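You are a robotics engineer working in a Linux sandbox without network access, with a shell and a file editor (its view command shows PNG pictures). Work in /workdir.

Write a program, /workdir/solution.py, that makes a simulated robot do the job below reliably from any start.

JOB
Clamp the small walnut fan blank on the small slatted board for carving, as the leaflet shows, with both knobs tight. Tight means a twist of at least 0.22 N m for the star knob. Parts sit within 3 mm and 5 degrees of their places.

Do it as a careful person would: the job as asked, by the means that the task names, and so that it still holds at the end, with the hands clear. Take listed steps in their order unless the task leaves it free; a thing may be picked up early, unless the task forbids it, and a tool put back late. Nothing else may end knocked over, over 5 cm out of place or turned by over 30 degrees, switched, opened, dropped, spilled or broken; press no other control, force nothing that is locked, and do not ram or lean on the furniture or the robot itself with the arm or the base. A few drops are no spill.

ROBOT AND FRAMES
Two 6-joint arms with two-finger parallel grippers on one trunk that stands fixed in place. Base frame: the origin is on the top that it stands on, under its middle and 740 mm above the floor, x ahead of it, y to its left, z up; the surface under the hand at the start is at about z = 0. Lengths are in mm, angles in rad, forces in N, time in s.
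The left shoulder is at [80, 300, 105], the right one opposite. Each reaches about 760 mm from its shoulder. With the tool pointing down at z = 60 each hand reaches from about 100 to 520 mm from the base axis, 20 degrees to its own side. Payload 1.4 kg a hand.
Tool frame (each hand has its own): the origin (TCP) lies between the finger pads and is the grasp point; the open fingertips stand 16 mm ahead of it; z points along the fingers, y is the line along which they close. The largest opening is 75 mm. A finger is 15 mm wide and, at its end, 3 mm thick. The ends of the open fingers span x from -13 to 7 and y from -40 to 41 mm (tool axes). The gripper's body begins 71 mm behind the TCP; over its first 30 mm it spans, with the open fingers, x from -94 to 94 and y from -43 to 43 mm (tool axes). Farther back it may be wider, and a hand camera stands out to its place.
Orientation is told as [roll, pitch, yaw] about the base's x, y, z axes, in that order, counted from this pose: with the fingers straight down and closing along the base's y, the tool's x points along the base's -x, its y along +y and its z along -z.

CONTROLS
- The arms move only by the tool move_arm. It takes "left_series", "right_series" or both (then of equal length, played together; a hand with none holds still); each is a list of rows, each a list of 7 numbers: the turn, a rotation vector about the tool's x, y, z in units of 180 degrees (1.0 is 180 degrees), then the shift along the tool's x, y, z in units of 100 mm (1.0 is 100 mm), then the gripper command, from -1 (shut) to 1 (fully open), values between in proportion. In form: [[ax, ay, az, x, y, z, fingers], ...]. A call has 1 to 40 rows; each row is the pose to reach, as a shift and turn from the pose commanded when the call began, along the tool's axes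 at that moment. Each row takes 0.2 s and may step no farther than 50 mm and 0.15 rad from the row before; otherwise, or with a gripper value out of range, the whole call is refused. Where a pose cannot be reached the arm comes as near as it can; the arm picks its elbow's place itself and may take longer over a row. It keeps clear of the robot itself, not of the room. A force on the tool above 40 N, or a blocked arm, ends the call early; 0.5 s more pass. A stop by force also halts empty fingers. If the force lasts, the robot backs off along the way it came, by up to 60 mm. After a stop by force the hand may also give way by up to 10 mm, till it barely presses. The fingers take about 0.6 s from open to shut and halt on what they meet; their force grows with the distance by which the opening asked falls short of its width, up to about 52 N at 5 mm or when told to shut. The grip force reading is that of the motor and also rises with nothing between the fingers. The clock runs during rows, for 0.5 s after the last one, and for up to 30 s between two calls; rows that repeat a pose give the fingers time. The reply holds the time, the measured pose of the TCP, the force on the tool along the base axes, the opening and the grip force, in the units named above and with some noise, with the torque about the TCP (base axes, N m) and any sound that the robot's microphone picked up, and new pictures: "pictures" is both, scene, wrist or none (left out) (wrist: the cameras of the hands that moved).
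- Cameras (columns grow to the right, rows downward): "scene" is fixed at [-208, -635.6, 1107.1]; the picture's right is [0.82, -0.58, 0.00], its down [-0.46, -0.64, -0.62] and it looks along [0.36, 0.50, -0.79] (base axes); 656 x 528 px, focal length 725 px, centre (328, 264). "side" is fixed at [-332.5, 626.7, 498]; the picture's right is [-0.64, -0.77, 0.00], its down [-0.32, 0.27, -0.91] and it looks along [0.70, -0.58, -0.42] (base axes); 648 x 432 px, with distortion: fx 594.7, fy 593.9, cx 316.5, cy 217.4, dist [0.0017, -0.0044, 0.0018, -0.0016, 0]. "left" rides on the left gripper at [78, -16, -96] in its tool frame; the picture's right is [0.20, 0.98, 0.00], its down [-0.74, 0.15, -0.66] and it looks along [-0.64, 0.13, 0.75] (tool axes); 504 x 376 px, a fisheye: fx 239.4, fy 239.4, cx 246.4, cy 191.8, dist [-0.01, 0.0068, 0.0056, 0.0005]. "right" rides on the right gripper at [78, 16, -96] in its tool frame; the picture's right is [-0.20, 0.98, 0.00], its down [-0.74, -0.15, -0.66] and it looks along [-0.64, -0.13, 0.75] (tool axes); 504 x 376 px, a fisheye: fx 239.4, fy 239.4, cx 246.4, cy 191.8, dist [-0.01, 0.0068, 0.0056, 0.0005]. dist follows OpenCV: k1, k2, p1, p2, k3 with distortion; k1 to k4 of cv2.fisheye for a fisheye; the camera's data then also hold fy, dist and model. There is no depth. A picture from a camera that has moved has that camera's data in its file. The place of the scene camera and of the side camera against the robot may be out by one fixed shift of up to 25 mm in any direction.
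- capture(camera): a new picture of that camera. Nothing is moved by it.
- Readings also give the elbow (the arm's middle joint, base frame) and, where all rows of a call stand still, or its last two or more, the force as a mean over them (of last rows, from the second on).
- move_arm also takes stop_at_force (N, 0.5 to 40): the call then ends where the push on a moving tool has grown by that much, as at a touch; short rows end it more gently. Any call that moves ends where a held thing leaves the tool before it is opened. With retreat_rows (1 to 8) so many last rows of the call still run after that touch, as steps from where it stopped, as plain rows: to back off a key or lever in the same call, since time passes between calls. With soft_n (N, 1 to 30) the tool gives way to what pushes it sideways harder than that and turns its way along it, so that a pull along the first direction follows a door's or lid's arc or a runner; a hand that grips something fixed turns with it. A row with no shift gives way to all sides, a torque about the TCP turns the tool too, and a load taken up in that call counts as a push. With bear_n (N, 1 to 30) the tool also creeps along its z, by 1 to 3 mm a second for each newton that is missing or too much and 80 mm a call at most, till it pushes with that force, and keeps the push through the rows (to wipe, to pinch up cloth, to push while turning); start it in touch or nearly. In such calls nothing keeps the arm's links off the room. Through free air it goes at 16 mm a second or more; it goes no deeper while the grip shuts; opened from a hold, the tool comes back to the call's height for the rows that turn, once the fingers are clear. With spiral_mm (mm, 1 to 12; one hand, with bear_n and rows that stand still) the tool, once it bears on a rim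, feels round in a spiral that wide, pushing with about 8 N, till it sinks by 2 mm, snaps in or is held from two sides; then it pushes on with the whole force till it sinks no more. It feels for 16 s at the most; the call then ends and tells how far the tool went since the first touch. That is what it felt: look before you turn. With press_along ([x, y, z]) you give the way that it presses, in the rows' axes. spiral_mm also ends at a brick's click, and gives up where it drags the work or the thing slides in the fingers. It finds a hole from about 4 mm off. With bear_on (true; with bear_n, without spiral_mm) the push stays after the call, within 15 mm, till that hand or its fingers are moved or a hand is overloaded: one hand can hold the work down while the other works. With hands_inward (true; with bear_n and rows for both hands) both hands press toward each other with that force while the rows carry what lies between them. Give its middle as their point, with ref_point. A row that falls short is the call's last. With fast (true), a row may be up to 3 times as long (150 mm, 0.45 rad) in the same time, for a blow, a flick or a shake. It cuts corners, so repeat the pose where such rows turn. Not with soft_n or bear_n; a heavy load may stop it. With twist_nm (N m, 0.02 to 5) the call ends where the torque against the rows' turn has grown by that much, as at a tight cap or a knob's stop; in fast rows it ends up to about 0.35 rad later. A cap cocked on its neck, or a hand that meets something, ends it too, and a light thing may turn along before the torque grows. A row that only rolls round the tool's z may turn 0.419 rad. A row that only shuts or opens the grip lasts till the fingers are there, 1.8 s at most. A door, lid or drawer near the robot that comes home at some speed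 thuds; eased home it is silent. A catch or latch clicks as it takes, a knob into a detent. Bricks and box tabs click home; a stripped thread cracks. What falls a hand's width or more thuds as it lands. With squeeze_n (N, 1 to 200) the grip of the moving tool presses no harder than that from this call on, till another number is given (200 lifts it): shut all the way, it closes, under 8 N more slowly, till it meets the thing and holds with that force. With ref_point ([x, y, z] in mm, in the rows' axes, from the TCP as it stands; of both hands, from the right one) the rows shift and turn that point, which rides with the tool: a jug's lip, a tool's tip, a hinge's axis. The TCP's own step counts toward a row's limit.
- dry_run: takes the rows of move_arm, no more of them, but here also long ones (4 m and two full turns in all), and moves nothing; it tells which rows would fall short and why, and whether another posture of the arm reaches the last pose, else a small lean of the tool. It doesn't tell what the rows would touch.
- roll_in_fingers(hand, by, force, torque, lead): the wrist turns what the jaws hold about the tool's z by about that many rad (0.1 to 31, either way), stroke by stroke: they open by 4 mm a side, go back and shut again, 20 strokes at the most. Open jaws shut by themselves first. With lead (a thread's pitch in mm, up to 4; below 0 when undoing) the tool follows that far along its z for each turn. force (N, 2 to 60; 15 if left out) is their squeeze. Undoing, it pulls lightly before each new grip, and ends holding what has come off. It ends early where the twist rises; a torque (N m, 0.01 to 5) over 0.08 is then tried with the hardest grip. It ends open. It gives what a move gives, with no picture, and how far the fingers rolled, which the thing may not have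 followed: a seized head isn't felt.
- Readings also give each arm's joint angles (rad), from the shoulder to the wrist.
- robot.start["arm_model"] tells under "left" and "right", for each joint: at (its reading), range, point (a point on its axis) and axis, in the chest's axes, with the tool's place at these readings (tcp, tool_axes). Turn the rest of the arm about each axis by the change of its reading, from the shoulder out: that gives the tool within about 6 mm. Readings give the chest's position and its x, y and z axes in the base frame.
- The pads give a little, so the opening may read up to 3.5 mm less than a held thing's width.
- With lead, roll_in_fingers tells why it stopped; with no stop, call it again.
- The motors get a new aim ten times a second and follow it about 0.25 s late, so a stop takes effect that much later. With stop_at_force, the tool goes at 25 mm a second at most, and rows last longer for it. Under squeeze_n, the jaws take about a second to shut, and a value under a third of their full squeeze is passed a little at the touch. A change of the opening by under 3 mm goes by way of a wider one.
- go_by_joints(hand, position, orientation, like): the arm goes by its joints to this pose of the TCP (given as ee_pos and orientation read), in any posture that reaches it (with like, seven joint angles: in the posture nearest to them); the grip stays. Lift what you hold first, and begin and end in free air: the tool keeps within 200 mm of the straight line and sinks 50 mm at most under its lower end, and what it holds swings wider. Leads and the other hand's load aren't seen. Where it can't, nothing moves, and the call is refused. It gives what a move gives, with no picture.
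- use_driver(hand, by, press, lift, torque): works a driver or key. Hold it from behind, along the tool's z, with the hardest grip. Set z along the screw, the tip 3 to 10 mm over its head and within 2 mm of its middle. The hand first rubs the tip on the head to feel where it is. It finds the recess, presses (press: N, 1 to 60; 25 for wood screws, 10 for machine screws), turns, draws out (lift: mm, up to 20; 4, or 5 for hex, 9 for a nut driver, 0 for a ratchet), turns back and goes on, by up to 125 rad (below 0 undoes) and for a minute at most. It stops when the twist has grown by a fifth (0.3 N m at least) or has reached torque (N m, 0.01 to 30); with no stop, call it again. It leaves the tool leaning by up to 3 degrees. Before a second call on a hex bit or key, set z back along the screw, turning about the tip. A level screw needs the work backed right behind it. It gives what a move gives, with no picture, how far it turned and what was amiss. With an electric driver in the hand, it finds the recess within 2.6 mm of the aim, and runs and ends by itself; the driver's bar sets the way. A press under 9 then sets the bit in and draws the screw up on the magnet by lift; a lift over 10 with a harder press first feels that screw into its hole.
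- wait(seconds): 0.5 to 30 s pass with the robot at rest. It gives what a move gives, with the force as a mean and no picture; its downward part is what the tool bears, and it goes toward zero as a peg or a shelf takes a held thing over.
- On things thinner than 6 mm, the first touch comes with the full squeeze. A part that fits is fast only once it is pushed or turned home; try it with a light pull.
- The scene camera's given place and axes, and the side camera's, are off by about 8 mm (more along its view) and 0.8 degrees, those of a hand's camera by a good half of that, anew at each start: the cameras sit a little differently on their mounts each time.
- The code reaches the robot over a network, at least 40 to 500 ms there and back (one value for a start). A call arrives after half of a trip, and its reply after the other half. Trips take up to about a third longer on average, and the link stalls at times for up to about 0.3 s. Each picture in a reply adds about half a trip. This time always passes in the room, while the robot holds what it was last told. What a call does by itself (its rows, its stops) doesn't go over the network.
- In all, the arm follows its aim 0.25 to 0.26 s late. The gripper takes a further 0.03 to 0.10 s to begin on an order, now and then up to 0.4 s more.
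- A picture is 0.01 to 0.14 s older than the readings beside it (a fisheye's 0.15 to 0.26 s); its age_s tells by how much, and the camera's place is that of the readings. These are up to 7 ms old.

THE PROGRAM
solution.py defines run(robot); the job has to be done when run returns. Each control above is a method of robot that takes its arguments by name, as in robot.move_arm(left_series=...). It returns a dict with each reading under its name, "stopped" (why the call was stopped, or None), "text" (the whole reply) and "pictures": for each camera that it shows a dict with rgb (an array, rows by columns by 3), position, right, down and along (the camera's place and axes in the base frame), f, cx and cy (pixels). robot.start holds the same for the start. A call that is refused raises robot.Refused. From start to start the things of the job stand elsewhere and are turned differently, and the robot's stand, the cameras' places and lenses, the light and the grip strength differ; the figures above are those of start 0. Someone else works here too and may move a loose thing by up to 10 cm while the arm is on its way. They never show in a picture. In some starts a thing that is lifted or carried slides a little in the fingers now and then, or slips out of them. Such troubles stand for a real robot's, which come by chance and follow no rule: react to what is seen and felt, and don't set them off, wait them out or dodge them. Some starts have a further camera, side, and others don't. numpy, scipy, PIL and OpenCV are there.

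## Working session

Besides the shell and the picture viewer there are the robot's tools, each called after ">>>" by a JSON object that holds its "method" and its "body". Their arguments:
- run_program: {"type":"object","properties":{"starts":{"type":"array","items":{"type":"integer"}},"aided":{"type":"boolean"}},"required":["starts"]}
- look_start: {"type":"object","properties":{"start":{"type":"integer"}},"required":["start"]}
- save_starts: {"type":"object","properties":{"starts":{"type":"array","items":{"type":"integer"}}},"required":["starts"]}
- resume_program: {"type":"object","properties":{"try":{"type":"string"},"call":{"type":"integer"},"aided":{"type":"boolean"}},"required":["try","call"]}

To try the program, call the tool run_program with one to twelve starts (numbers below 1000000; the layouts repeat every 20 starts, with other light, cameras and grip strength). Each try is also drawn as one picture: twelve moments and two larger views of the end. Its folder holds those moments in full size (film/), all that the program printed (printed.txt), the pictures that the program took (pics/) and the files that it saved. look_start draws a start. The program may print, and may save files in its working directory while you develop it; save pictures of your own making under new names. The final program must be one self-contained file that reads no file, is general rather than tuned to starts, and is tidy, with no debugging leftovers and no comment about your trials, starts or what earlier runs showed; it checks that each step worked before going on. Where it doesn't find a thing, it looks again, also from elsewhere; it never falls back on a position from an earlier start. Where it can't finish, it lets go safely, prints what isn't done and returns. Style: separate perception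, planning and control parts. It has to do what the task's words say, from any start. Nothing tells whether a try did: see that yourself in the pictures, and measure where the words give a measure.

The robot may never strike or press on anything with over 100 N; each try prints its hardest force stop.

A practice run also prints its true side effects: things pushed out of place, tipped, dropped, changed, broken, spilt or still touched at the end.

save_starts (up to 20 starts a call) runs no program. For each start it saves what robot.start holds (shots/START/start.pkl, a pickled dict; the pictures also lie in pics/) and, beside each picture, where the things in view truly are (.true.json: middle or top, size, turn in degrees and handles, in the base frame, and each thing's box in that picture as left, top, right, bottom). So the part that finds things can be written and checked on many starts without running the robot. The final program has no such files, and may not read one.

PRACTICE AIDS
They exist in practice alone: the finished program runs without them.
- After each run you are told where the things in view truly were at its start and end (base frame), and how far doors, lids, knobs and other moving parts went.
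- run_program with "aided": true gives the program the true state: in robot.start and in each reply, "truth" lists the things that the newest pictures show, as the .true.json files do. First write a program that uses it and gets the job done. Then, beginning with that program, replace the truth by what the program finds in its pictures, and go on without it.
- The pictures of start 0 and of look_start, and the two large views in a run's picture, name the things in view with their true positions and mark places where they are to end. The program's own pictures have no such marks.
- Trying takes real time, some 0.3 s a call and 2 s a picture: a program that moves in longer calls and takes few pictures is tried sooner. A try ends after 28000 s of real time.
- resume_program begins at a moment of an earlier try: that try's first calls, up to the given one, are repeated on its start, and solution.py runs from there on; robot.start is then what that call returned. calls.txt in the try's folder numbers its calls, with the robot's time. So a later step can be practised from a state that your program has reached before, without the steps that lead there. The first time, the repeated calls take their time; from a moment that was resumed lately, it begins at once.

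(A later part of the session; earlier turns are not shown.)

```bash
cd /workdir && cat src/e_finding.py src/f_routes.py
```

```text
from d_calibration import *

# =============================================================================
# Perception: finding the things on the bench
# =============================================================================

BENCH_LOW, BENCH_HIGH = np.array([-60.0, -760.0]), np.array([720.0, 760.0])


def bench_grid(cell):
    return np.stack(np.meshgrid(*map(np.arange, BENCH_LOW, BENCH_HIGH, (cell, cell)), indexing="ij"), -1)


ROBOT_STANDS = Shape().add_solids(prism(circle(55, 12), 0, 100),
                                  *[box(20, 100, y - 105, y + 105, 0, 25) for y in (-300, 300)],
                                  *[prism(circle(50, 12, ARM_BASE[hand][:2]), 0, 110) for hand in HANDS])


class Terrain:
    """A height map of all that stands on the bench."""

    CELL = 2.0
    GRID = bench_grid(CELL)

    def __init__(self, things=(), heights=0.0):
        self.heights = np.full(self.GRID.shape[:2], heights, np.float32)
        self._widened = {}
        for shape, pose in things:
            for solid in shape.solids:
                self._add(solid, pose)

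    def _cells(self, points):
        cells = np.rint((points[..., :2] - BENCH_LOW) / self.CELL).astype(int)
        return np.clip(cells[..., 0], 0, len(self.GRID) - 1), np.clip(cells[..., 1], 0, self.GRID.shape[1] - 1)

    def _add(self, solid, pose):
        area = tuple(slice(cells.min(), cells.max() + 1) for cells in self._cells(apply(pose, solid.vertices)))
        planes = solid.planes @ inv(pose)
        slope = np.where(np.abs(planes[:, 2]) < 1e-6, 1e-6, planes[:, 2])
        levels = -(self.GRID[area] @ planes[:, :2].T + planes[:, 3]) / slope
        top, bottom = levels[..., slope > 0].min(-1), levels[..., slope < 0].max(-1)
        self.heights[area] = np.maximum(self.heights[area], np.where(top >= bottom, top, 0))

    def height(self, points, margin=0):
        """The greatest height within a sideways margin of each point."""
        if margin not in self._widened:
            span = np.arange(-int(margin / self.CELL), int(margin / self.CELL) + 1) * self.CELL
            disc = np.hypot(span, span[:, None]) <= margin + self.CELL / 4
            self._widened[margin] = cv2.dilate(self.heights, disc.astype(np.uint8))
        return self._widened[margin][self._cells(np.asarray(points))]

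    def headroom(self, poses, points, margins):
        """For each margin and pose, the least height of the points above what is beneath them."""
        placed = np.float32(points) @ np.float32(poses[:, :3, :3]).transpose(0, 2, 1) + np.float32(poses[:, None, :3, 3])
        return np.array([(placed[..., 2] - self.height(placed, margin)).min(1) for margin in margins])


def plan_view(views, materials, z, cell):
    """A map of one level, from -1 to 1 by whether it shows the material, and 0 where unseen."""
    grid = bench_grid(cell)
    points = np.dstack([grid, np.full(grid.shape[:2], z)])
    total, weights = np.zeros((2, *grid.shape[:2]))
    for view in views:
        steepness = unit(view.eye - points)[..., 2] ** 4
        both = sample(np.dstack([2 * view.material(*materials) - view.free, view.free]), view.project(points))
        total += steepness * both[..., 0]
        weights += steepness * both[..., 1]
    return (total / (weights + 0.05)).astype(np.float32)


def find_flat(views, materials, z, covers, reach, cell=5.0):
    """The level pose at which a patch of a material fits best, and a score of up to 1.

    covers tells for points in the patch's own frame whether they belong to it.
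    """
    plan = plan_view(views, materials, z, cell)
    span = np.arange(-(reach // cell) - 4, reach // cell + 5) * cell
    offsets = np.stack(np.meshgrid(span, span, indexing="ij"), -1)
    best = -1.0, None
    for yaw in np.radians(np.arange(0, 360, 4)):
        inside = covers(*np.moveaxis(offsets @ rot(EZ * yaw)[:2, :2], -1, 0)).astype(np.float32)
        pattern = 2 * inside - cv2.dilate(inside, cv2.getStructuringElement(cv2.MORPH_ELLIPSE, (9, 9)))
        scores = cv2.filter2D(plan, -1, pattern / np.abs(pattern).sum(), borderType=cv2.BORDER_CONSTANT)
        if scores.max() > best[0]:
            best = scores.max(), flat_pose(*BENCH_LOW + cell * np.array(np.unravel_index(scores.argmax(), plan.shape)), yaw)
    return best[::-1]


def sees(view, point, distance):
    return np.linalg.norm(view.eye - point) < distance and sample(view.free, view.project(point)) > 0.9


def find_board(calibration, views):
    """Finds the board in views of arms that are not yet calibrated, and calibrates them on it."""
    rough, _ = find_flat(views, ["board"], BOARD_TOP, lambda x, y: (abs(x) < 160) & (abs(y) < 90), 185)
    useful = [view for view in views if np.linalg.norm(view.eye - rough[:3, 3]) < 400
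              and visible_trace(view, BOARD, rough)[1] > 0.5]
    options = [[s for view in useful if (s := sight_board(view, align_board(view, guess), (12, 0.04)))]
               for guess in (rough, rough @ flat_pose(0, 0, np.pi))]
    sightings = max(options, key=lambda option: sum(s.support for s in option))
    if not sightings:
        return False
    clearest = max(sightings, key=lambda s: s.support)
    board = clearest.view.pose @ clearest.board
    calibration.board = flat_pose(*board[:2, 3], yaw_of(board))
    calibration.sightings = sightings
    calibration.solve((100, 50, 20, 10, 5, 5))
    calibration.sightings = [s for view in useful
                             if (s := sight_board(calibration.place(view), calibration.board, (5, 0.02)))]
    calibration.solve((20, 10, 5))
    return True


def best_views(views, point, count, distance=520):
    """Views that show a point: the nearest first, then others from unlike directions."""
    left, chosen = [view for view in views if sees(view, point, distance)], []
    while left and len(chosen) < count:
        chosen.append(max(left, key=lambda view: min([angle_between(view.eye - point, other.eye - point)
                                                      for other in chosen] + [0.6])
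                          * sample(view.free, view.project(point) + circle(22, 8)).mean() ** 2
                          / np.linalg.norm(view.eye - point) ** 2))
        left.remove(chosen[-1])
    return chosen


def find_leaflet(views, others):
    rough, score = find_flat(views, ["paper"], 0, lambda x, y: (abs(x) < 215) & (y > 0) & (y < 60), 225)
    if score < 0.3:
        return []
    if rough[:3, 1] @ rough[:3, 3] < 0:
        rough = rough @ flat_pose(0, 60, np.pi)
    fit = fit_shape(LEAFLET, rough, [view for view in views if np.linalg.norm(view.eye - rough[:3, 3]) < 500], near(rough, [20, 20, 0.1, 0.005, 0.001, 0.05]),
                    (12, 8, 5, 3, 2), others)
    return [(LEAFLET, fit.pose)]


def find_trays(views):
    patches = ((["felt", "walnut"], lambda x, y: (abs(x) < 107) & (abs(y) < 97) & ((abs(x) > 85) | (abs(y + 71) > 17))),
               (["felt", "purple"], lambda x, y: (abs(x) < 92) & (abs(y) < 67)))
    trays = []
    for shape, (materials, covers) in zip(TRAYS, patches):
        rough, score = find_flat(views, materials, TRAY_TOP, covers, shape.radius)
        if score > 0.3 and (seeing := best_views(views, rough[:3, 3], 4)):
            fits = [fit_shape(shape, pose, seeing, near(pose, [8, 8, 0.1, 0.001, 0.001, 0.05]), (8, 5, 3, 2))
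                    for pose in (rough, rough @ flat_pose(0, 0, np.pi))]
            trays.append((shape, max(fits, key=lambda fit: fit.quality).pose))
    return trays


def find_cloth(views, screens, cell=10.0):
    """A height map of the cloths: heaps that slope up from their edges, as high as the views leave room for."""
    cloths = [name for name in MATERIALS if "cloth" in name]
    footprint = ndimage.binary_opening(ndimage.binary_fill_holes(plan_view(views, cloths, 5, cell) > 0), np.ones((4, 4)))
    levels = np.arange(10, 121, 10.0)
    points = np.vstack([at_height(bench_grid(cell)[footprint], z) for z in levels])
    clear = np.zeros(len(points))
    for view in views:
        cloth = cv2.dilate(cv2.morphologyEx(view.material(*cloths), cv2.MORPH_CLOSE, np.ones((9, 9))), None)
        other = cv2.blur(view.material("wood", "felt", "board", "paper", "walnut") * (cloth < 0.5), (5, 5))
        through = sample(other, view.project(points)) > 0.6
        for shape, pose in screens:
            through &= ~shape.hides(apply(inv(pose), view.eye), apply(inv(pose), points), 10)
        clear += through
    heights = np.zeros(footprint.shape, np.float32)
    heights[footprint] = (levels[:, None] * (clear.reshape(len(levels), -1) < 1)).max(0).clip(10)
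    heights = np.minimum(heights, 1.5 * cell * ndimage.distance_transform_edt(footprint))
    return cv2.resize(heights, Terrain.GRID.shape[1::-1], interpolation=cv2.INTER_NEAREST)


def roundness_map(views, z, radius, cell):
    """A map of one level by how clearly a wooden ball of that radius is outlined there."""
    grid = bench_grid(cell)
    points = np.dstack([grid, np.full(grid.shape[:2], z)])
    total, weights = np.zeros((2, *grid.shape[:2]))
    for view in views:
        ranges = np.linalg.norm(view.eye - points, axis=-1)
        close = ranges < 420
        centres, sizes = view.project(points[close]), view.focal[0] * radius / ranges[close, None]
        outline, seen = 0, 0
        for spoke, doubled in zip(circle(1, 12), circle(1, 6)):
            response = np.dstack([cv2.dilate(view.grain @ np.float32(doubled), np.ones((5, 5))), view.free])
            ends = sample(response, np.array([centres + sizes * spoke, centres - sizes * spoke]))
            outline, seen = outline + np.sqrt(ends[..., 0].clip(0).prod(0)) / 6, seen + ends[..., 1].prod(0) / 6
        wood = sample(cv2.blur(view.material("wood"), (11, 11)), centres)
        weight = seen ** 4 * (200 / ranges[close]) ** 2
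        total[close] += weight * outline * wood ** 2
        weights[close] += weight
    return (total / (weights + 0.1)).astype(np.float32)


def likely_points(kind, views, ground, cell=4.0):
    """Points where the middle of such a part may be, the likeliest first."""
    grid, found = bench_grid(cell), []
    for z in (16, 30, 44):
        if kind is DOG:
            evidence = roundness_map(views, z, 13.5, cell) * (ground.height(grid, 6) < z - 8)
        else:
            evidence = cv2.GaussianBlur(plan_view(views, [kind.material], z, cell).clip(0), (0, 0), kind.shape.radius / 3 / cell)
        peaks = (evidence == cv2.dilate(evidence, np.ones((7, 7)))) & (evidence > 0.07)
        found += [(value, np.r_[point, z]) for value, point in zip(evidence[peaks], grid[peaks])]
    points = []
    for _, point in sorted(found, key=lambda pair: -pair[0]):
        if all(np.linalg.norm((point - other)[:2]) > 22 for other in points):
            points.append(point)
    return points


def match_shifts(view, cues, shape, pose, shifts):
    """How well the shape's outline matches the view after each shift; cues are its grain and material."""
    line = trace(view, shape, pose)
    line = line[line.outline | (line.edges[:, 15] == PAINTED)]
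    line = line[::len(line.pixels) // 40 + 1]
    middle = apply(pose, shape.centre)
    pixels = line.pixels + (view.project(middle + shifts) - view.project(middle))[:, None]
    x, y = line.normals.T
    on, inside = sample(cues, pixels), sample(cues, pixels - 2.5 * line.normals)
    return (np.sqrt((on[..., 0] * (x * x - y * y) + on[..., 1] * 2 * x * y).clip(0)) * inside[..., 2]).mean(1)


def refine_part(kind, pose, views, others, spread=(4, 4, 3, 0.08, 0.08, 0.2), reaches=(5, 4, 3, 2, 2)):
    middle = frame(None, apply(pose, kind.shape.centre))
    return fit_shape(kind.shape, pose, views, near(pose, spread, middle), reaches, others)


def cue_image(view, kind):
    return np.dstack([cv2.GaussianBlur(view.grain, (0, 0), 1.0), view.material(kind.material)])


def foot_levels(kind, point, ground):
    """The heights at which the lowest point of a part near a point may be; a dog may stand in a hole."""
    around = np.vstack([circle(radius, 8, point[:2]) for radius in (4, 0.7 * kind.shape.radius)])
    heights = np.unique(ground.height(around).round())
    levels = heights[np.diff(heights, prepend=-9) > 2]
    return np.r_[levels, levels[-1] - DOG_PEG] if kind is DOG and levels[-1] > DOG_PEG else levels


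def settled(kind, pose, ground):
    """The nearest pose in which the part rests squarely on a level; the pose itself if none is near."""
    rests = unit(np.vstack([kind.spins[:, :3, :3] @ down for down in (*kind.downs, -EZ)]))
    down = -pose[2, :3]
    rest = rests[np.argmax(rests @ down)]
    if angle_between(rest, down) > 4 / kind.shape.radius:
        return pose
    R = pose[:3, :3] @ Rotation.align_vectors([down], [rest])[0].as_matrix()
    middle = apply(pose, kind.shape.centre)
    square = frame(R, middle - R @ kind.shape.centre)
    gap = min(foot_levels(kind, middle, ground) - apply(square, kind.shape.vertices)[:, 2].min(), key=abs)
    return shifted(square, EZ * gap) if abs(gap) < 4 else pose


def identify(kind, point, views, ground, others):
    """The best fit of a part near a point, out of all the ways in which it may lie there."""
    views = best_views(views, point, 4)
    if not views:
        return None
    span = np.arange(-15, 15.1, 2.5)
    shifts = np.array(list(itertools.product(span, span, foot_levels(kind, point, ground))))
    cues = [cue_image(view, kind) for view in views[:3]]
    guesses = []
    for down in {*kind.downs, (0, 0, -1)}:
        ranked = []
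        for pose in frame(None, [*point[:2], 0]) @ kind.headings(down, 24):
            scores = sum(match_shifts(view, cue, kind.shape, pose, shifts) for view, cue in zip(views, cues))
            ranked.append((scores.max(), shifted(pose, shifts[scores.argmax()])))
        guesses += sorted(ranked, key=lambda pair: -pair[0])[:3]
    guesses.sort(key=lambda pair: -pair[0])
    return max((refine_part(kind, pose, views, others) for score, pose in guesses[:6] if score >= 0.75 * guesses[0][0]),
               key=lambda fit: fit.quality)


def find_fan(views, ground, others):
    rough, score = max((find_flat(views, ["walnut"], z + FAN_HEIGHT, lambda x, y: (y > 0) & (abs(np.hypot(x, y) - 72) < 28), 100)
                        for z in (0, BOARD_TOP)), key=lambda pair: pair[1])
    views = best_views(views, apply(rough, FAN.shape.centre), 4)
    if score < 0.15 or not views:
        return None
    levels = np.unique((ground.height(apply(rough, FAN.shape.vertices)) / 3).round() * 3)
    return max((refine_part(FAN, shifted(rough, EZ * z), views, others, (8, 8, 5, 0.05, 0.05, 0.1), (12, 8, 5, 3, 2, 2))
                for z in levels), key=lambda fit: fit.quality)


def convincing(kind, fit):
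    return fit is not None and fit.support > 20 and fit.quality > (0.47 if kind is DOG else 0.58)


def vacant(point, things):
    return all(shape.distance(apply(inv(pose), point)) > 6 for shape, pose in things)


def supported(kind, pose, ground):
    """Whether the part rests on what is beneath it, neither floating nor sunk into it."""
    points = kind.shape.edges[:, :3]
    if kind is DOG and pose[2, 2] > 0.98 and ground.height(circle(13, 8, pose[:2, 3])).min() > DOG_PEG:
        return pose[2, 3] - ground.height(pose[:3, 3]) > -DOG_PEG - 4
    gaps = apply(pose, points)[:, 2] - ground.height(apply(pose, points))
    return np.percentile(gaps, 10) > -4 and ground.headroom(pose[None], points, (4,))[0, 0] < 6


def find_parts(kind, views, ground, others, count, centre=None, within=np.inf):
    """The poses of up to count parts of a kind, besides the known others."""
    if kind is FAN:
        fit = find_fan(views, ground, others)
        return [settled(kind, fit.pose, ground)] if convincing(kind, fit) else []
    points = [point for point in likely_points(kind, views, ground) if vacant(point, others)
              and (centre is None or np.linalg.norm((point - centre)[:2]) < within)]
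    fits = [identify(kind, point, views, ground, others) for point in points[:count + 4]]
    found = []
    for fit in sorted((fit for fit in fits if convincing(kind, fit)), key=lambda fit: -fit.quality):
        if supported(kind, fit.pose, ground) and vacant(apply(fit.pose, kind.shape.centre), others + found):
            found.append((kind.shape, settled(kind, fit.pose, ground)))
    return [pose for _, pose in found[:count]]


def in_place(kind, pose, place, rise=0.0):
    """Whether a measured pose is well within the job's tolerance of a place, or of one up to rise above it."""
    offset = inv(place) @ pose
    shift = apply(offset, kind.shape.centre) - kind.shape.centre
    shift[2] -= np.clip(shift[2], 0, rise)
    if kind.folds > 1:
        return np.linalg.norm(shift) < 4 and angle_between(offset[:3, 2], EZ) < np.radians(9)
    return np.linalg.norm(shift) < 2.8 and np.linalg.norm(rotvec(offset)) < np.radians(3.5)


def find_in_hand(kind, view, held):
    """The fit of a part between the pads, where it may have slid and turned from its pose `held`."""
    def refine(pose, spread):
        spread = np.maximum(spread, (3, 2, 2, 0.03, 0.05, 0.1) if kind is FAN else 0)
        return fit_shape(kind.shape, pose, [view], near(pose, spread, view.tool), slack=0.01)

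    cues, guesses = cue_image(view, kind), []
    shifts = np.array(list(itertools.product(np.arange(-14, 14.1), [0], [-2, 0, 2]))) @ view.tool[:3, :3].T
    for slide, turn in itertools.product(range(-5, 16, 5), np.radians(range(-24, 25, 6))):
        pose = view.tool @ frame(rot(EY * turn), EZ * slide) @ held
        scores = match_shifts(view, cues, kind.shape, pose, shifts)
        guesses.append((scores.max(), shifted(pose, shifts[scores.argmax()])))
    guesses.sort(key=lambda pair: -pair[0])
    slid = max((refine(pose, (3, 0.5, 3, 0.01, 0.08, 0.01)) for _, pose in guesses[:5]), key=lambda fit: fit.quality)
    kept = refine(view.tool @ held, (2, 0.5, 0.8, 0.01, 0.02, 0.01))
    return slid if slid.quality > kept.quality + 0.08 else kept
from e_finding import *

# =============================================================================
# Planning: free room, routes through it and places to look from
# =============================================================================

# Joint angles of the left arm while the other one works; the right arm mirrors them.
PARK = np.array([0.4, -0.3, 1.5, 1.4, 0, 0])
# Balls (centre and radius) that cover the left hand, in its tool's frame.
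HAND_BALLS = np.array([(-3, 38, 6, 10), (-3, -38, 6, 10), (-12, 41, -54, 27), (-12, -41, -54, 27),
                       (-68, 14, -60, 48), (-68, -14, -60, 48), (82, -18, -105, 18), (-44, 0, -175, 27)])


def mirrored(joints, hand):
    return joints * np.array([SIDE[hand], 1, 1, 1, SIDE[hand], SIDE[hand]])


@cache
def gripper_points(hand, opening):
    camera = Solid(box(-14, 14, -16, 16, -25, 5))
    blades, roots = ([finger_pieces(side, opening)[k] for side in (1, -1) for k in ks] for ks in ((0,), (1, 2)))
    return np.vstack([Solid(piece).skin(5) for piece in blades] + [Solid(piece).skin(12) for piece in roots]
                     + [Solid(piece).skin(22) for piece in palm_pieces()] + [apply(CAMERA_MOUNT[hand], camera.skin(12))])


def joint_room(q):
    """How far joint angles are from their limits and from a stretched elbow; negative if unreachable."""
    room = np.minimum(q - JOINT_LOW - [0, 0, 0.4, 0, 0, 0], JOINT_HIGH - q).min(-1)
    return np.nan_to_num(room, nan=-1.0)


def body_room(hand, q):
    """For each of several postures, the gap between the hand and the rest of the robot."""
    frames = link_frames(hand, q)
    shoulder, elbow, wrist = (link[:, None, :3, 3] for link in frames[1:4])
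    balls = (HAND_BALLS[:, :3] * [1, SIDE[hand], 1]) @ frames[-1][:, :3, :3].transpose(0, 2, 1)
    balls = np.concatenate([balls + frames[-1][:, None, :3, 3], wrist], axis=1)
    other = OTHER_HAND[hand]
    parked = [link[:3, 3] for link in link_frames(other, mirrored(PARK, other))]
    mast_foot = np.array([5, 0, 58])
    rods = [(mast_foot * EX, mast_foot, 52), (mast_foot, np.array([-175, 0, 600]), 33), (shoulder, elbow, 38),
            (ARM_BASE[hand] - 155 * EZ, shoulder, 47), (ARM_BASE[other] - 155 * EZ, parked[1], 47),
            (parked[1], parked[2], 60), (parked[5], parked[6], 100),
            *[(base - [0, 71, 75], base + [0, 71, -75], 46) for base in ARM_BASE.values()]]
    gaps = []
    for start, end, radius in rods:
        rod = end - start
        along = np.sum((balls - start) * rod, axis=-1, keepdims=True) / np.sum(rod ** 2, axis=-1, keepdims=True)
        gaps.append(np.linalg.norm(balls - start - along.clip(0, 1) * rod, axis=-1) - radius)
    return np.min(gaps - np.r_[HAND_BALLS[:, 3], 53], axis=(0, 2))


def posture_room(hand, q):
    """Like joint_room, but also small where the hand comes near the robot itself."""
    room = joint_room(q)
    room[room > 0] = np.minimum(room[room > 0], (body_room(hand, q[room > 0]) - 9) / 250)
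    return room


def eased(count):
    """Fractions of a move, one a row, that start and end gently."""
    speeds = np.minimum(np.minimum(np.arange(1, count + 1), np.arange(count, 0, -1)), 3)
    return np.cumsum(speeds) / speeds.sum()


def arched_route(start, goal, lift, unfold):
    """Joint angles from start to goal, raised by lift in between, and how far each is from the nearer end."""
    ends = np.array([start, goal])
    raised = ends - [0, 1, 0, 0, 0, 0] * np.minimum(lift, ends[:, 1:2] + 0.9).clip(0)
    raised[:, 2] -= (lift - (ends - raised)[:, 1]) * 0.7
    if unfold:
        raised[:, 1:3] += np.outer(np.minimum(raised[:, 2] - PARK[2], lift + 0.1).clip(0), [0.6, -1])
    corners = np.array([start, *raised, goal])
    lengths = np.r_[0, np.cumsum(np.linalg.norm(np.diff(corners, axis=0), axis=1) + 1e-6)]
    marks = np.linspace(0, lengths[-1], int(lengths[-1] / 0.04) + 2)
    return np.array([np.interp(marks, lengths, angles) for angles in corners.T]).T, np.minimum(marks, marks[::-1])


def plan_route(arm, start, goal, terrain, points):
    """The lowest route that keeps the points well clear of things; failing that, one that just does; else None."""
    if np.isnan([start, goal]).any():
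        return None
    best, least_shortfall = None, 12.0
    for lift, unfold in itertools.product(np.arange(0, 1.3, 0.1), (False, True)):
        route, travelled = arched_route(start, goal, lift, unfold)
        close, wide = terrain.headroom(arm.tool(route), points, (4, 24))
        body = body_room(arm.hand, route)
        shortfall = np.r_[np.minimum(min(close[0], close[-1]) - 2 + 100 * travelled, 22) - close,
                          (15 - wide[travelled > 0.3]) / 3, 2 * (min(body[0] - 1, body[-1] - 1, 18) - body)].max()
        if shortfall <= 0:
            return route
        if shortfall < least_shortfall:
            best, least_shortfall = route, shortfall
    return best


def hand_attitudes(tilts, turns=24, leans=8):
    """Tool rotations at every heading, upright and leaning each way."""
    axes = at_height(circle(1, leans), 0)
    tips = [np.eye(3)] + [rot(axis * tilt) for axis in axes for tilt in tilts]
    return np.array([rot(EZ * yaw) @ tip @ TOOL_DOWN for yaw in np.arange(turns) * 2 * np.pi / turns for tip in tips])


def plan_viewpoints(arm, terrain, target, distances, count, known=()):
    """Joint angles from which the hand's camera sees a target, as unlike the known ones as may be."""
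    turns = hand_attitudes((0.25, 0.5, 0.75))
    sight = unit(arm.mount[:3, 2] + 0.8 * EZ)
    tools = np.array([frame(R, target - R @ (arm.mount[:3, 3] + distance * sight)) for R in turns for distance in distances])
    joints = arm.rough_joints(tools)
    good = (posture_room(arm.hand, joints) > 0.06) & (tools[:, 2, :3] @ sight < -0.65)
    tools, joints = tools[good], joints[good]
    good = terrain.headroom(tools, gripper_points(arm.hand, FULL_OPENING), (24,))[0] > 20
    tools, joints = tools[good], joints[good]
    remoteness = np.linalg.norm(tools[:, :3] @ arm.mount[:, 3] - target, axis=1) / min(distances)
    chosen = []
    while len(joints) and len(chosen) < count:
        novelty = np.min([np.linalg.norm((joints - q) * [2, 2, 2, 1, 1, 0.5], axis=1) for q in [*known, *chosen]]
                         or [-tools[:, 2, :3] @ sight], axis=0)
        chosen.append(joints[np.argmax(novelty / remoteness ** 2)])
    return chosen
```

```bash
cd /workdir && cat src/g_grasps.py src/h_control.py
```

```text
from f_routes import *

# =============================================================================
# Planning: how to hold a part, and where to set it down for another hold
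# =============================================================================

HOVER = 36.0
REGRASP_COST = 4.0
PICK_GAPS, RELEASE_GAP = (22.0, 11.0, 9.0), 11.0
LOBE, STROKE_OPENING = np.pi / 3, 50.0


@dataclass
class Grasp:
    """The tool's pose in a part's frame; fitting tells whether the part can be fitted so."""
    tool: np.ndarray
    width: float
    cost: float
    fitting: bool


def pinches(kind, point, across, width, cost, fitting_lean, depths=(4, 9, 12), leans=range(-180, 180, 10), back=0):
    """Grasps that close on a point along one line, leaning (degrees) about that line."""
    straight = -EZ if abs(across[2]) < 0.5 else EY
    for sign, lean, depth in itertools.product((1, -1), leans, depths):
        y = sign * np.asarray(across, float)
        z = rot(y * np.radians(lean)) @ straight
        R = np.c_[np.cross(y, z), y, z]
        tool = frame(R, point - R @ [-back, 0, depth])
        if kind.shape.distance(apply(tool, gripper_points("left", width + 5))).min() > 1:
            yield Grasp(tool, width, cost + 0.25 * max(depth - 9, 0) + 0.03 * depth, abs(lean) <= fitting_lean)


@cache
def grasps_of(kind):
    if kind is DOG:
        families = [pinches(kind, EZ * z, EY, 24, cost, 70) for z, cost in ((28, 0), (32, 0.5))]
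        families.append(pinches(kind, EZ * 7, EY, 13.5, 0.5, -1, (9, 12)))
    elif kind is CLAMP:
        middle = CLAMP_HEIGHT - CLAMP_BAR / 2
        families = [pinches(kind, (x, 0, middle), EY, 22, abs(x) / 30, 60) for x in (-27, -13, 0, 15, 34)]
        families += [pinches(kind, (x, 0, middle), EZ, 12, 0.5, -1, (4, 9, 16)) for x in (-8, 13, 34)]
        families.append(pinches(kind, (-28, 0, CLAMP_HEIGHT / 2), EZ, 34, 1, -1, (9, 16)))
    elif kind is KNOB:
        star = EZ * (KNOB_HUB + KNOB_HEIGHT) / 2
        families = [pinches(kind, star, EY, 32, 0, 30), pinches(kind, star, EX, 36.6, 1, -1),
                    pinches(kind, EZ * 5, EX, 18.2, 1, -1, (12,))]
    else:
        radii = at_height(circle(1, 36)[1:18], 0)
        families = [pinches(kind, r * (FAN_INNER + FAN_OUTER) / 2 + EZ * FAN_HEIGHT / 2, r, 58, 2 * r[0] ** 2, 40,
                            (10,), range(-40, 41, 10), 5) for r in radii]
    return list(itertools.chain(*families))


@cache
def grasp_tools(kind):
    """The tool's poses in the part's frame, by grasp and spin."""
    return kind.spins @ np.array([grasp.tool for grasp in grasps_of(kind)])[:, None]


def opening_for(grasp_width, gap):
    return min(grasp_width + gap, FULL_OPENING)


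def rate_clearance(terrain, tools, points):
    """The cost of bringing the gripper's points so near to things; infinite where they touch."""
    costs = np.full(len(tools), np.inf)
    lowest = (tools[:, 2, :3] @ points[ConvexHull(points).vertices].T).min(1) + tools[:, 2, 3]
    for chunk in np.array_split(np.flatnonzero(lowest > 1.5), len(tools) // 500 + 1):
        tight, snug, wide = terrain.headroom(tools[chunk], points, (2, 6, 12))
        costs[chunk] = np.where(tight < 1.5, np.inf, 1 / tight.clip(1) + 1.2 * (snug < 1) + 0.4 * (wide < 1))
    return costs


def rate_tools(arm, terrain, tools, openings):
    """The cost of coming straight down to each tool pose; infinite where that cannot be done."""
    shape, openings = tools.shape[:-2], np.broadcast_to(openings, tools.shape[:-2]).ravel()
    tools = tools.reshape(-1, 4, 4)
    costs = np.full(len(tools), np.inf, np.float32)
    index = np.flatnonzero((tools[:, 2, 2] < -0.3) & (np.abs(tools[:, 2, 1]) < 0.55))
    index = index[joint_room(arm.rough_joints(tools[index])) > 0]
    for opening in np.unique(openings):
        same = index[openings[index] == opening]
        costs[same] = rate_clearance(terrain, tools[same], gripper_points(arm.hand, opening))
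    clear = tools[np.isfinite(costs)]
    room = np.minimum(*(posture_room(arm.hand, arm.joints(frame(None, EZ * z) @ clear)) for z in (0, HOVER)))
    costs[np.isfinite(costs)] += (np.where(room > 0.02, 0.03 / room.clip(0.02), np.inf)
                                  + 1.5 * (1 + clear[:, 2, 2]) + 3 * np.abs(clear[:, 2, 1]))
    return costs.reshape(shape)


def rate_grasps(arm, terrain, kind, poses, gap):
    """Costs by pose of the part, grasp and spin."""
    openings = np.array([[opening_for(grasp.width, gap)] for grasp in grasps_of(kind)])
    return np.concatenate([rate_tools(arm, terrain, some[:, None, None] @ grasp_tools(kind), openings)
                           for some in np.array_split(np.asarray(poses), len(poses) // 10 + 1)])


def free_spots(terrain, kind, level, count):
    """A few points of one level, well spread, with room round them for a part and the hand."""
    grid = Terrain.GRID[::5, ::5].reshape(-1, 2)
    room = Terrain.CELL * ndimage.distance_transform_edt(abs(terrain.heights - level) < 1.5)[::5, ::5].ravel()
    reach = np.array([np.linalg.norm(grid - ARM_BASE[hand][:2], axis=1) for hand in HANDS])
    usable = ((room > min(kind.shape.radius + 10, 55)) & (grid[:, 0] > 135) & (np.abs(grid[:, 1]) < 550)
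              & (abs(reach.min(0) - 290) < 130))
    merit = np.where(usable, room.clip(0, 70) - 0.12 * reach.max(0) + 0.2 * grid[:, 0].clip(0, 200), -np.inf)
    spots = []
    while len(spots) < count and np.isfinite(merit.max()):
        spots.append(np.r_[grid[merit.argmax()], level])
        merit[np.linalg.norm(grid - spots[-1][:2], axis=1) < 70] = -np.inf
    return spots


def stopovers_for(terrain, kind):
    """Pairs of poses: one in which the part may be set down, and the one in which it then rests."""
    spots = free_spots(terrain, kind, 0, 6) + free_spots(terrain, kind, TRAY_TOP, 2)
    pairs = np.array([frame(None, spot) @ pair for spot in spots
                      for put, rest in (*zip(kind.downs, kind.downs), *kind.settlings)
                      for pair in zip(kind.headings(put, 12), itertools.cycle(kind.headings(rest, 12)))])
    pairs = pairs.reshape(-1, 2, 4, 4)
    return pairs[terrain.headroom(pairs[:, 0], kind.shape.edges[:, :3], (10,))[0] > -1.5]


@dataclass
class Transfer:
    """One pick and place. start and end are poses of the part, spun to suit the grasp.

    goal numbers the goal at which it ends, and is None for a stopover.
    """
    hand: str
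    grasp: Grasp
    opening: float
    start: np.ndarray
    end: np.ndarray
    goal: int
    cost: float


class TransferPlanner:
    """Finds the cheapest chain of picks and places that brings a part to one of its goals.

    Picks that resemble one of the shunned tool poses cost more.
    """

    def __init__(self, arms, terrain, kind, pose, goals, shunned=()):
        self.arms, self.terrain, self.kind, self.grasps = arms, terrain, kind, grasps_of(kind)
        self.pose, self.goals, self.ends = pose, goals, list(goals)
        self.holding = np.array([grasp.cost for grasp in self.grasps])
        # As a last resort, the tapered fingers are slipped into gaps that are barely wide enough.
        shaved = Terrain(heights=ndimage.grey_erosion(terrain.heights, 3))
        self.picking = np.concatenate([self._rate(ground, [pose], gap) + cost for ground, gap, cost
                                       in zip((terrain, terrain, shaved), PICK_GAPS, (0, 1, 9))])
        tools = pose @ grasp_tools(kind)
        for tool in shunned:
            self.picking += 2 * (np.abs(tools[..., :3, 1] @ tool[:3, 1]) > 0.9) + (tools[..., :3, 2] @ tool[:3, 2] > 0.97)
        self.placing = self._rate(terrain, goals, RELEASE_GAP)
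        self.placing[:, :, [not grasp.fitting for grasp in self.grasps]] = np.inf
        if kind is KNOB:
            free = np.isfinite(self.placing)
            self.placing += (3 - (free & np.roll(free, 1, 3)).sum(3, keepdims=True)).clip(0)

    def _rate(self, terrain, poses, gap):
        """Costs by pose, hand, grasp and spin."""
        return np.stack([rate_grasps(self.arms[hand], terrain, self.kind, poses, gap) for hand in HANDS], 1)

    def add_stopovers(self):
        stopovers = stopovers_for(self.terrain, self.kind)
        if not len(stopovers):
            return
        poses, index = np.unique(np.concatenate(stopovers), axis=0, return_inverse=True)
        costs, (put, rest) = self._rate(self.terrain, poses, PICK_GAPS[0]), index.reshape(-1, 2).T
        finishing, putting, taking = self.placing.min((0, 3)), costs.min(3)[put], costs.min(3)[rest]
        onward = np.full(len(put), np.inf)
        for _ in range(4):
            held = np.minimum(finishing, (putting + onward[:, None, None]).min(0)) + self.holding
            onward = REGRASP_COST + (taking + held).min((1, 2))
        self.ends += list(poses[put])
        self.placing = np.concatenate([self.placing, costs[put] + onward[:, None, None, None]])

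    def first_transfer(self):
        totals = self.picking.min((0, 3)) + self.holding + self.placing.min((0, 3))
        hand, grasp = np.unravel_index(totals.argmin(), totals.shape)
        (gap, first), (end, last) = (divmod(costs[:, hand, grasp].argmin(), self.kind.folds)
                                     for costs in (self.picking, self.placing))
        return Transfer(HANDS[hand], self.grasps[grasp], opening_for(self.grasps[grasp].width, PICK_GAPS[gap]),
                        self.pose @ self.kind.spins[first], self.ends[end] @ self.kind.spins[last],
                        end if end < len(self.goals) else None, totals.min())


def plan_transfer(planners):
    """The key of the planner with the cheapest chain, and the first transfer of that chain."""
    if min(planner.first_transfer().cost for planner in planners.values()) > REGRASP_COST + 1.5:
        for planner in planners.values():
            planner.add_stopovers()
    return min(((key, planner.first_transfer()) for key, planner in planners.items()), key=lambda pair: pair[1].cost)


def widest_stroke(arm, terrain, knob, tool):
    """The least and greatest turn of a knob's pose between which a tool fixed in its frame is free."""
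    turns = np.radians(np.arange(-360, 360, 5))
    tools = knob @ np.array([flat_pose(0, 0, turn) for turn in turns]) @ tool
    runs, count = ndimage.label(np.isfinite(rate_tools(arm, terrain, tools, STROKE_OPENING)))
    widest = turns[runs == 1 + np.bincount(runs)[1:].argmax()] if count else np.zeros(1)
    return widest[0], widest[-1]


@dataclass
class Stroke:
    """The hand grips the knob at the turn `last + span` from its seat's heading and turns it to `last`."""
    hand: str
    grasp: Grasp
    last: float
    span: float


def plan_stroke(arms, terrain, seat):
    """The hand and grasp that turn a knob farthest at a time."""
    strokes = []
    for hand, grasp in itertools.product(HANDS, grasps_of(KNOB)):
        if grasp.fitting:
            last, first = widest_stroke(arms[hand], terrain, seat, grasp.tool)
            strokes.append(Stroke(hand, grasp, last, (first - last + 1e-6) // LOBE * LOBE))
    return max(strokes, key=lambda stroke: stroke.span * (1 - 0.7 * abs(stroke.grasp.tool[2, 0])) - stroke.grasp.cost)
from g_grasps import *

# =============================================================================
# Control: moving one arm
# =============================================================================

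JOINT_STICKING = np.array([0.007, 0.022, 0.026, 0.03, 0.01, 0.012])
MOST_TURN_A_CALL = 2.9


class Mishap(Exception):
    """A step did not go as planned; it may be tried again after a new look."""


def read_joints(reply, hand):
    return inverse(hand, tool_pose(reply[f"{hand}_ee_pos"], reply[f"{hand}_orientation"]))


def between(start, end, fractions):
    turn, shift = rotvec(end @ inv(start)), (end - start)[:3, 3]
    return [frame(rot(turn * k) @ start[:3, :3], start[:3, 3] + shift * k) for k in fractions]


def within_row_limits(start, end):
    step = pose_step(inv(start) @ end)
    count = int(max(np.linalg.norm(step[:3]) / 48, np.linalg.norm(step[3:]) / 0.145)) + 1
    return between(start, end, np.arange(1, count + 1) / count)


class Arm:
    """Drives one arm. aim is the pose last commanded, in the terms of the readings."""

    def __init__(self, robot, model):
        self.robot, self.model, self.hand = robot, model, model.hand
        self.reply, self.joints, self.swing_lag = robot.start, read_joints(robot.start, model.hand), 0.0
        self.aim, self.aim_known = forward(self.hand, self.joints), False
        self.asked_opening = self.opening
        self.lead, self.trim = np.zeros(6), np.eye(4)

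    @property
    def tool(self):
        return self.trim @ self.model.tool(self.joints, self.swing_lag)

    @property
    def opening(self):
        return self.reply[f"{self.hand}_gripper_width"]

    @property
    def twist(self):
        """The torque that resists a clockwise turn about the upright."""
        return self.reply[f"{self.hand}_moment"][2]

    def call(self, control, **arguments):
        """Calls one of the robot's controls, notes the readings and returns why it was stopped, if it was."""
        try:
            self.reply = control(**arguments)
        except self.robot.Refused as refusal:
            self.forget_aim()
            raise Mishap(str(refusal)) from refusal
        joints = read_joints(self.reply, self.hand)
        self.joints, self.swing_lag = joints, np.clip(self.swing_lag + (joints[0] - self.joints[0]) / 0.002, -1, 1)
        if self.reply["stopped"]:
            self.forget_aim()
        elif any(key.startswith(f"{self.hand} hand out of reach") for key in self.reply):
            self.forget_aim()
            raise Mishap(f"the {self.hand} arm fell short")
        return self.reply["stopped"]

    def forget_aim(self):
        self.aim, self.aim_known = forward(self.hand, self.joints), False

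    def rest(self):
        self.call(self.robot.wait, seconds=0.5)

    def joints_for(self, tool):
        return self.model.joints(inv(self.trim) @ tool, self.swing_lag)

    def aim_for(self, tool):
        joints = self.joints_for(tool)
        if joint_room(joints) < -0.03:
            raise Mishap(f"the {self.hand} arm does not reach")
        return forward(self.hand, np.clip(joints + self.lead, JOINT_LOW, JOINT_HIGH))

    def resettle(self, aim):
        """A short move in free air to an absolute aim, after which the aim is known again."""
        if self.call(self.robot.go_by_joints, hand=self.hand, position=aim[:3, 3].tolist(),
                     orientation=tool_angles(aim).tolist()):
            raise Mishap(self.reply["stopped"])
        self.aim, self.aim_known = aim, True

    def play(self, aims, opening=None, may_stop=False, **options):
        """Runs rows through the aims, and tells whether the call was stopped."""
        if opening is not None:
            self.asked_opening = opening
        grip = float(np.clip(2 * self.asked_opening / FULL_OPENING - 1, -1, 1))
        path = [pose for start, end in zip([self.aim, *aims], aims) for pose in within_row_limits(start, end)]
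        while path:
            steps = [pose_step(inv(self.aim) @ pose) for pose in path[:40]]
            steps = itertools.takewhile(lambda step: np.linalg.norm(step[3:]) < MOST_TURN_A_CALL, steps)
            rows = [[*(step[3:] / np.pi).tolist(), *(step[:3] / 100).tolist(), grip] for step in steps]
            self.aim, path = path[len(rows) - 1], path[len(rows):]
            if self.call(self.robot.move_arm, **{f"{self.hand}_series": rows}, **options):
                if may_stop:
                    return True
                raise Mishap(self.reply["stopped"])
        if np.linalg.norm((forward(self.hand, self.joints) - self.aim)[:3, 3]) > 45:
            self.forget_aim()
            raise Mishap(f"the {self.hand} hand is not where it was sent")
        return False

    def glide(self, aim, pace=20.0, **options):
        """A straight move to an aim, at no more than pace mm a row."""
        step = pose_step(inv(self.aim) @ aim)
        rows = max(np.linalg.norm(step[:3]) / pace, np.linalg.norm(step[3:]) / 0.1)
        return self.play(between(self.aim, aim, eased(int(rows + min(rows, 2)) + 1)), **options)

    def move_to(self, tool, pace=20.0, **options):
        return self.glide(self.aim_for(tool), pace, **options)

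    def steer(self, tool, pace=12.0):
        """Moves to a pose, learns by how much the joints fall short, and returns the miss."""
        self.move_to(tool, pace)
        self.lead = np.clip(self.lead + 0.6 * (self.joints_for(tool) - self.joints), -JOINT_STICKING, JOINT_STICKING)
        return (self.tool - tool)[:3, 3]

    def rise(self, height):
        """Goes straight up from where the hand is, as far as the arm allows."""
        here = forward(self.hand, self.joints)
        for lift in np.arange(height, 1, -4):
            if joint_room(inverse(self.hand, shifted(here, EZ * lift))) > -0.03:
                return self.glide(shifted(here, EZ * lift), 10)

    def ease(self):
        """Stops pushing down."""
        self.glide(shifted(self.aim, EZ * max((forward(self.hand, self.joints) - self.aim)[2, 3] - 1.5, 0)))

    def feel_for_hole(self):
        """Presses down lightly and feels round in a spiral until the held part sinks."""
        self.play([self.aim] * 3, may_stop=True, bear_n=6, spiral_mm=4, press_along=(-self.aim[2, :3]).tolist())
        self.forget_aim()

    def follow(self, route, opening=None):
        """Moves along joint angles."""
        self.lead, self.trim = np.zeros(6), np.eye(4)
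        if not self.aim_known:
            self.resettle(forward(self.hand, route[0]))
        poses = [forward(self.hand, q) for q in route]
        steps = np.array([pose_step(inv(a) @ b) for a, b in zip(poses, poses[1:])])
        effort = np.max([np.linalg.norm(steps[:, :3], axis=1) / 40, np.linalg.norm(steps[:, 3:], axis=1) / 0.13,
                         np.abs(np.diff(route, axis=0)).max(1) / 0.15], axis=0)
        marks = np.r_[0, np.cumsum(effort + 1e-9)]
        joints = np.array([np.interp(eased(int(marks[-1]) + 3) * marks[-1], marks, angles) for angles in np.transpose(route)])
        self.play([forward(self.hand, q) for q in joints.T], opening)

    def set_opening(self, opening, squeeze=200):
        self.play([self.aim], opening, may_stop=True, squeeze_n=squeeze)

    def photograph(self, bench):
        self.rest()
        picture = self.robot.capture(camera=self.hand)["pictures"][self.hand]
        return View(self.hand, picture, self.joints, self.swing_lag, self.opening, bench)
```

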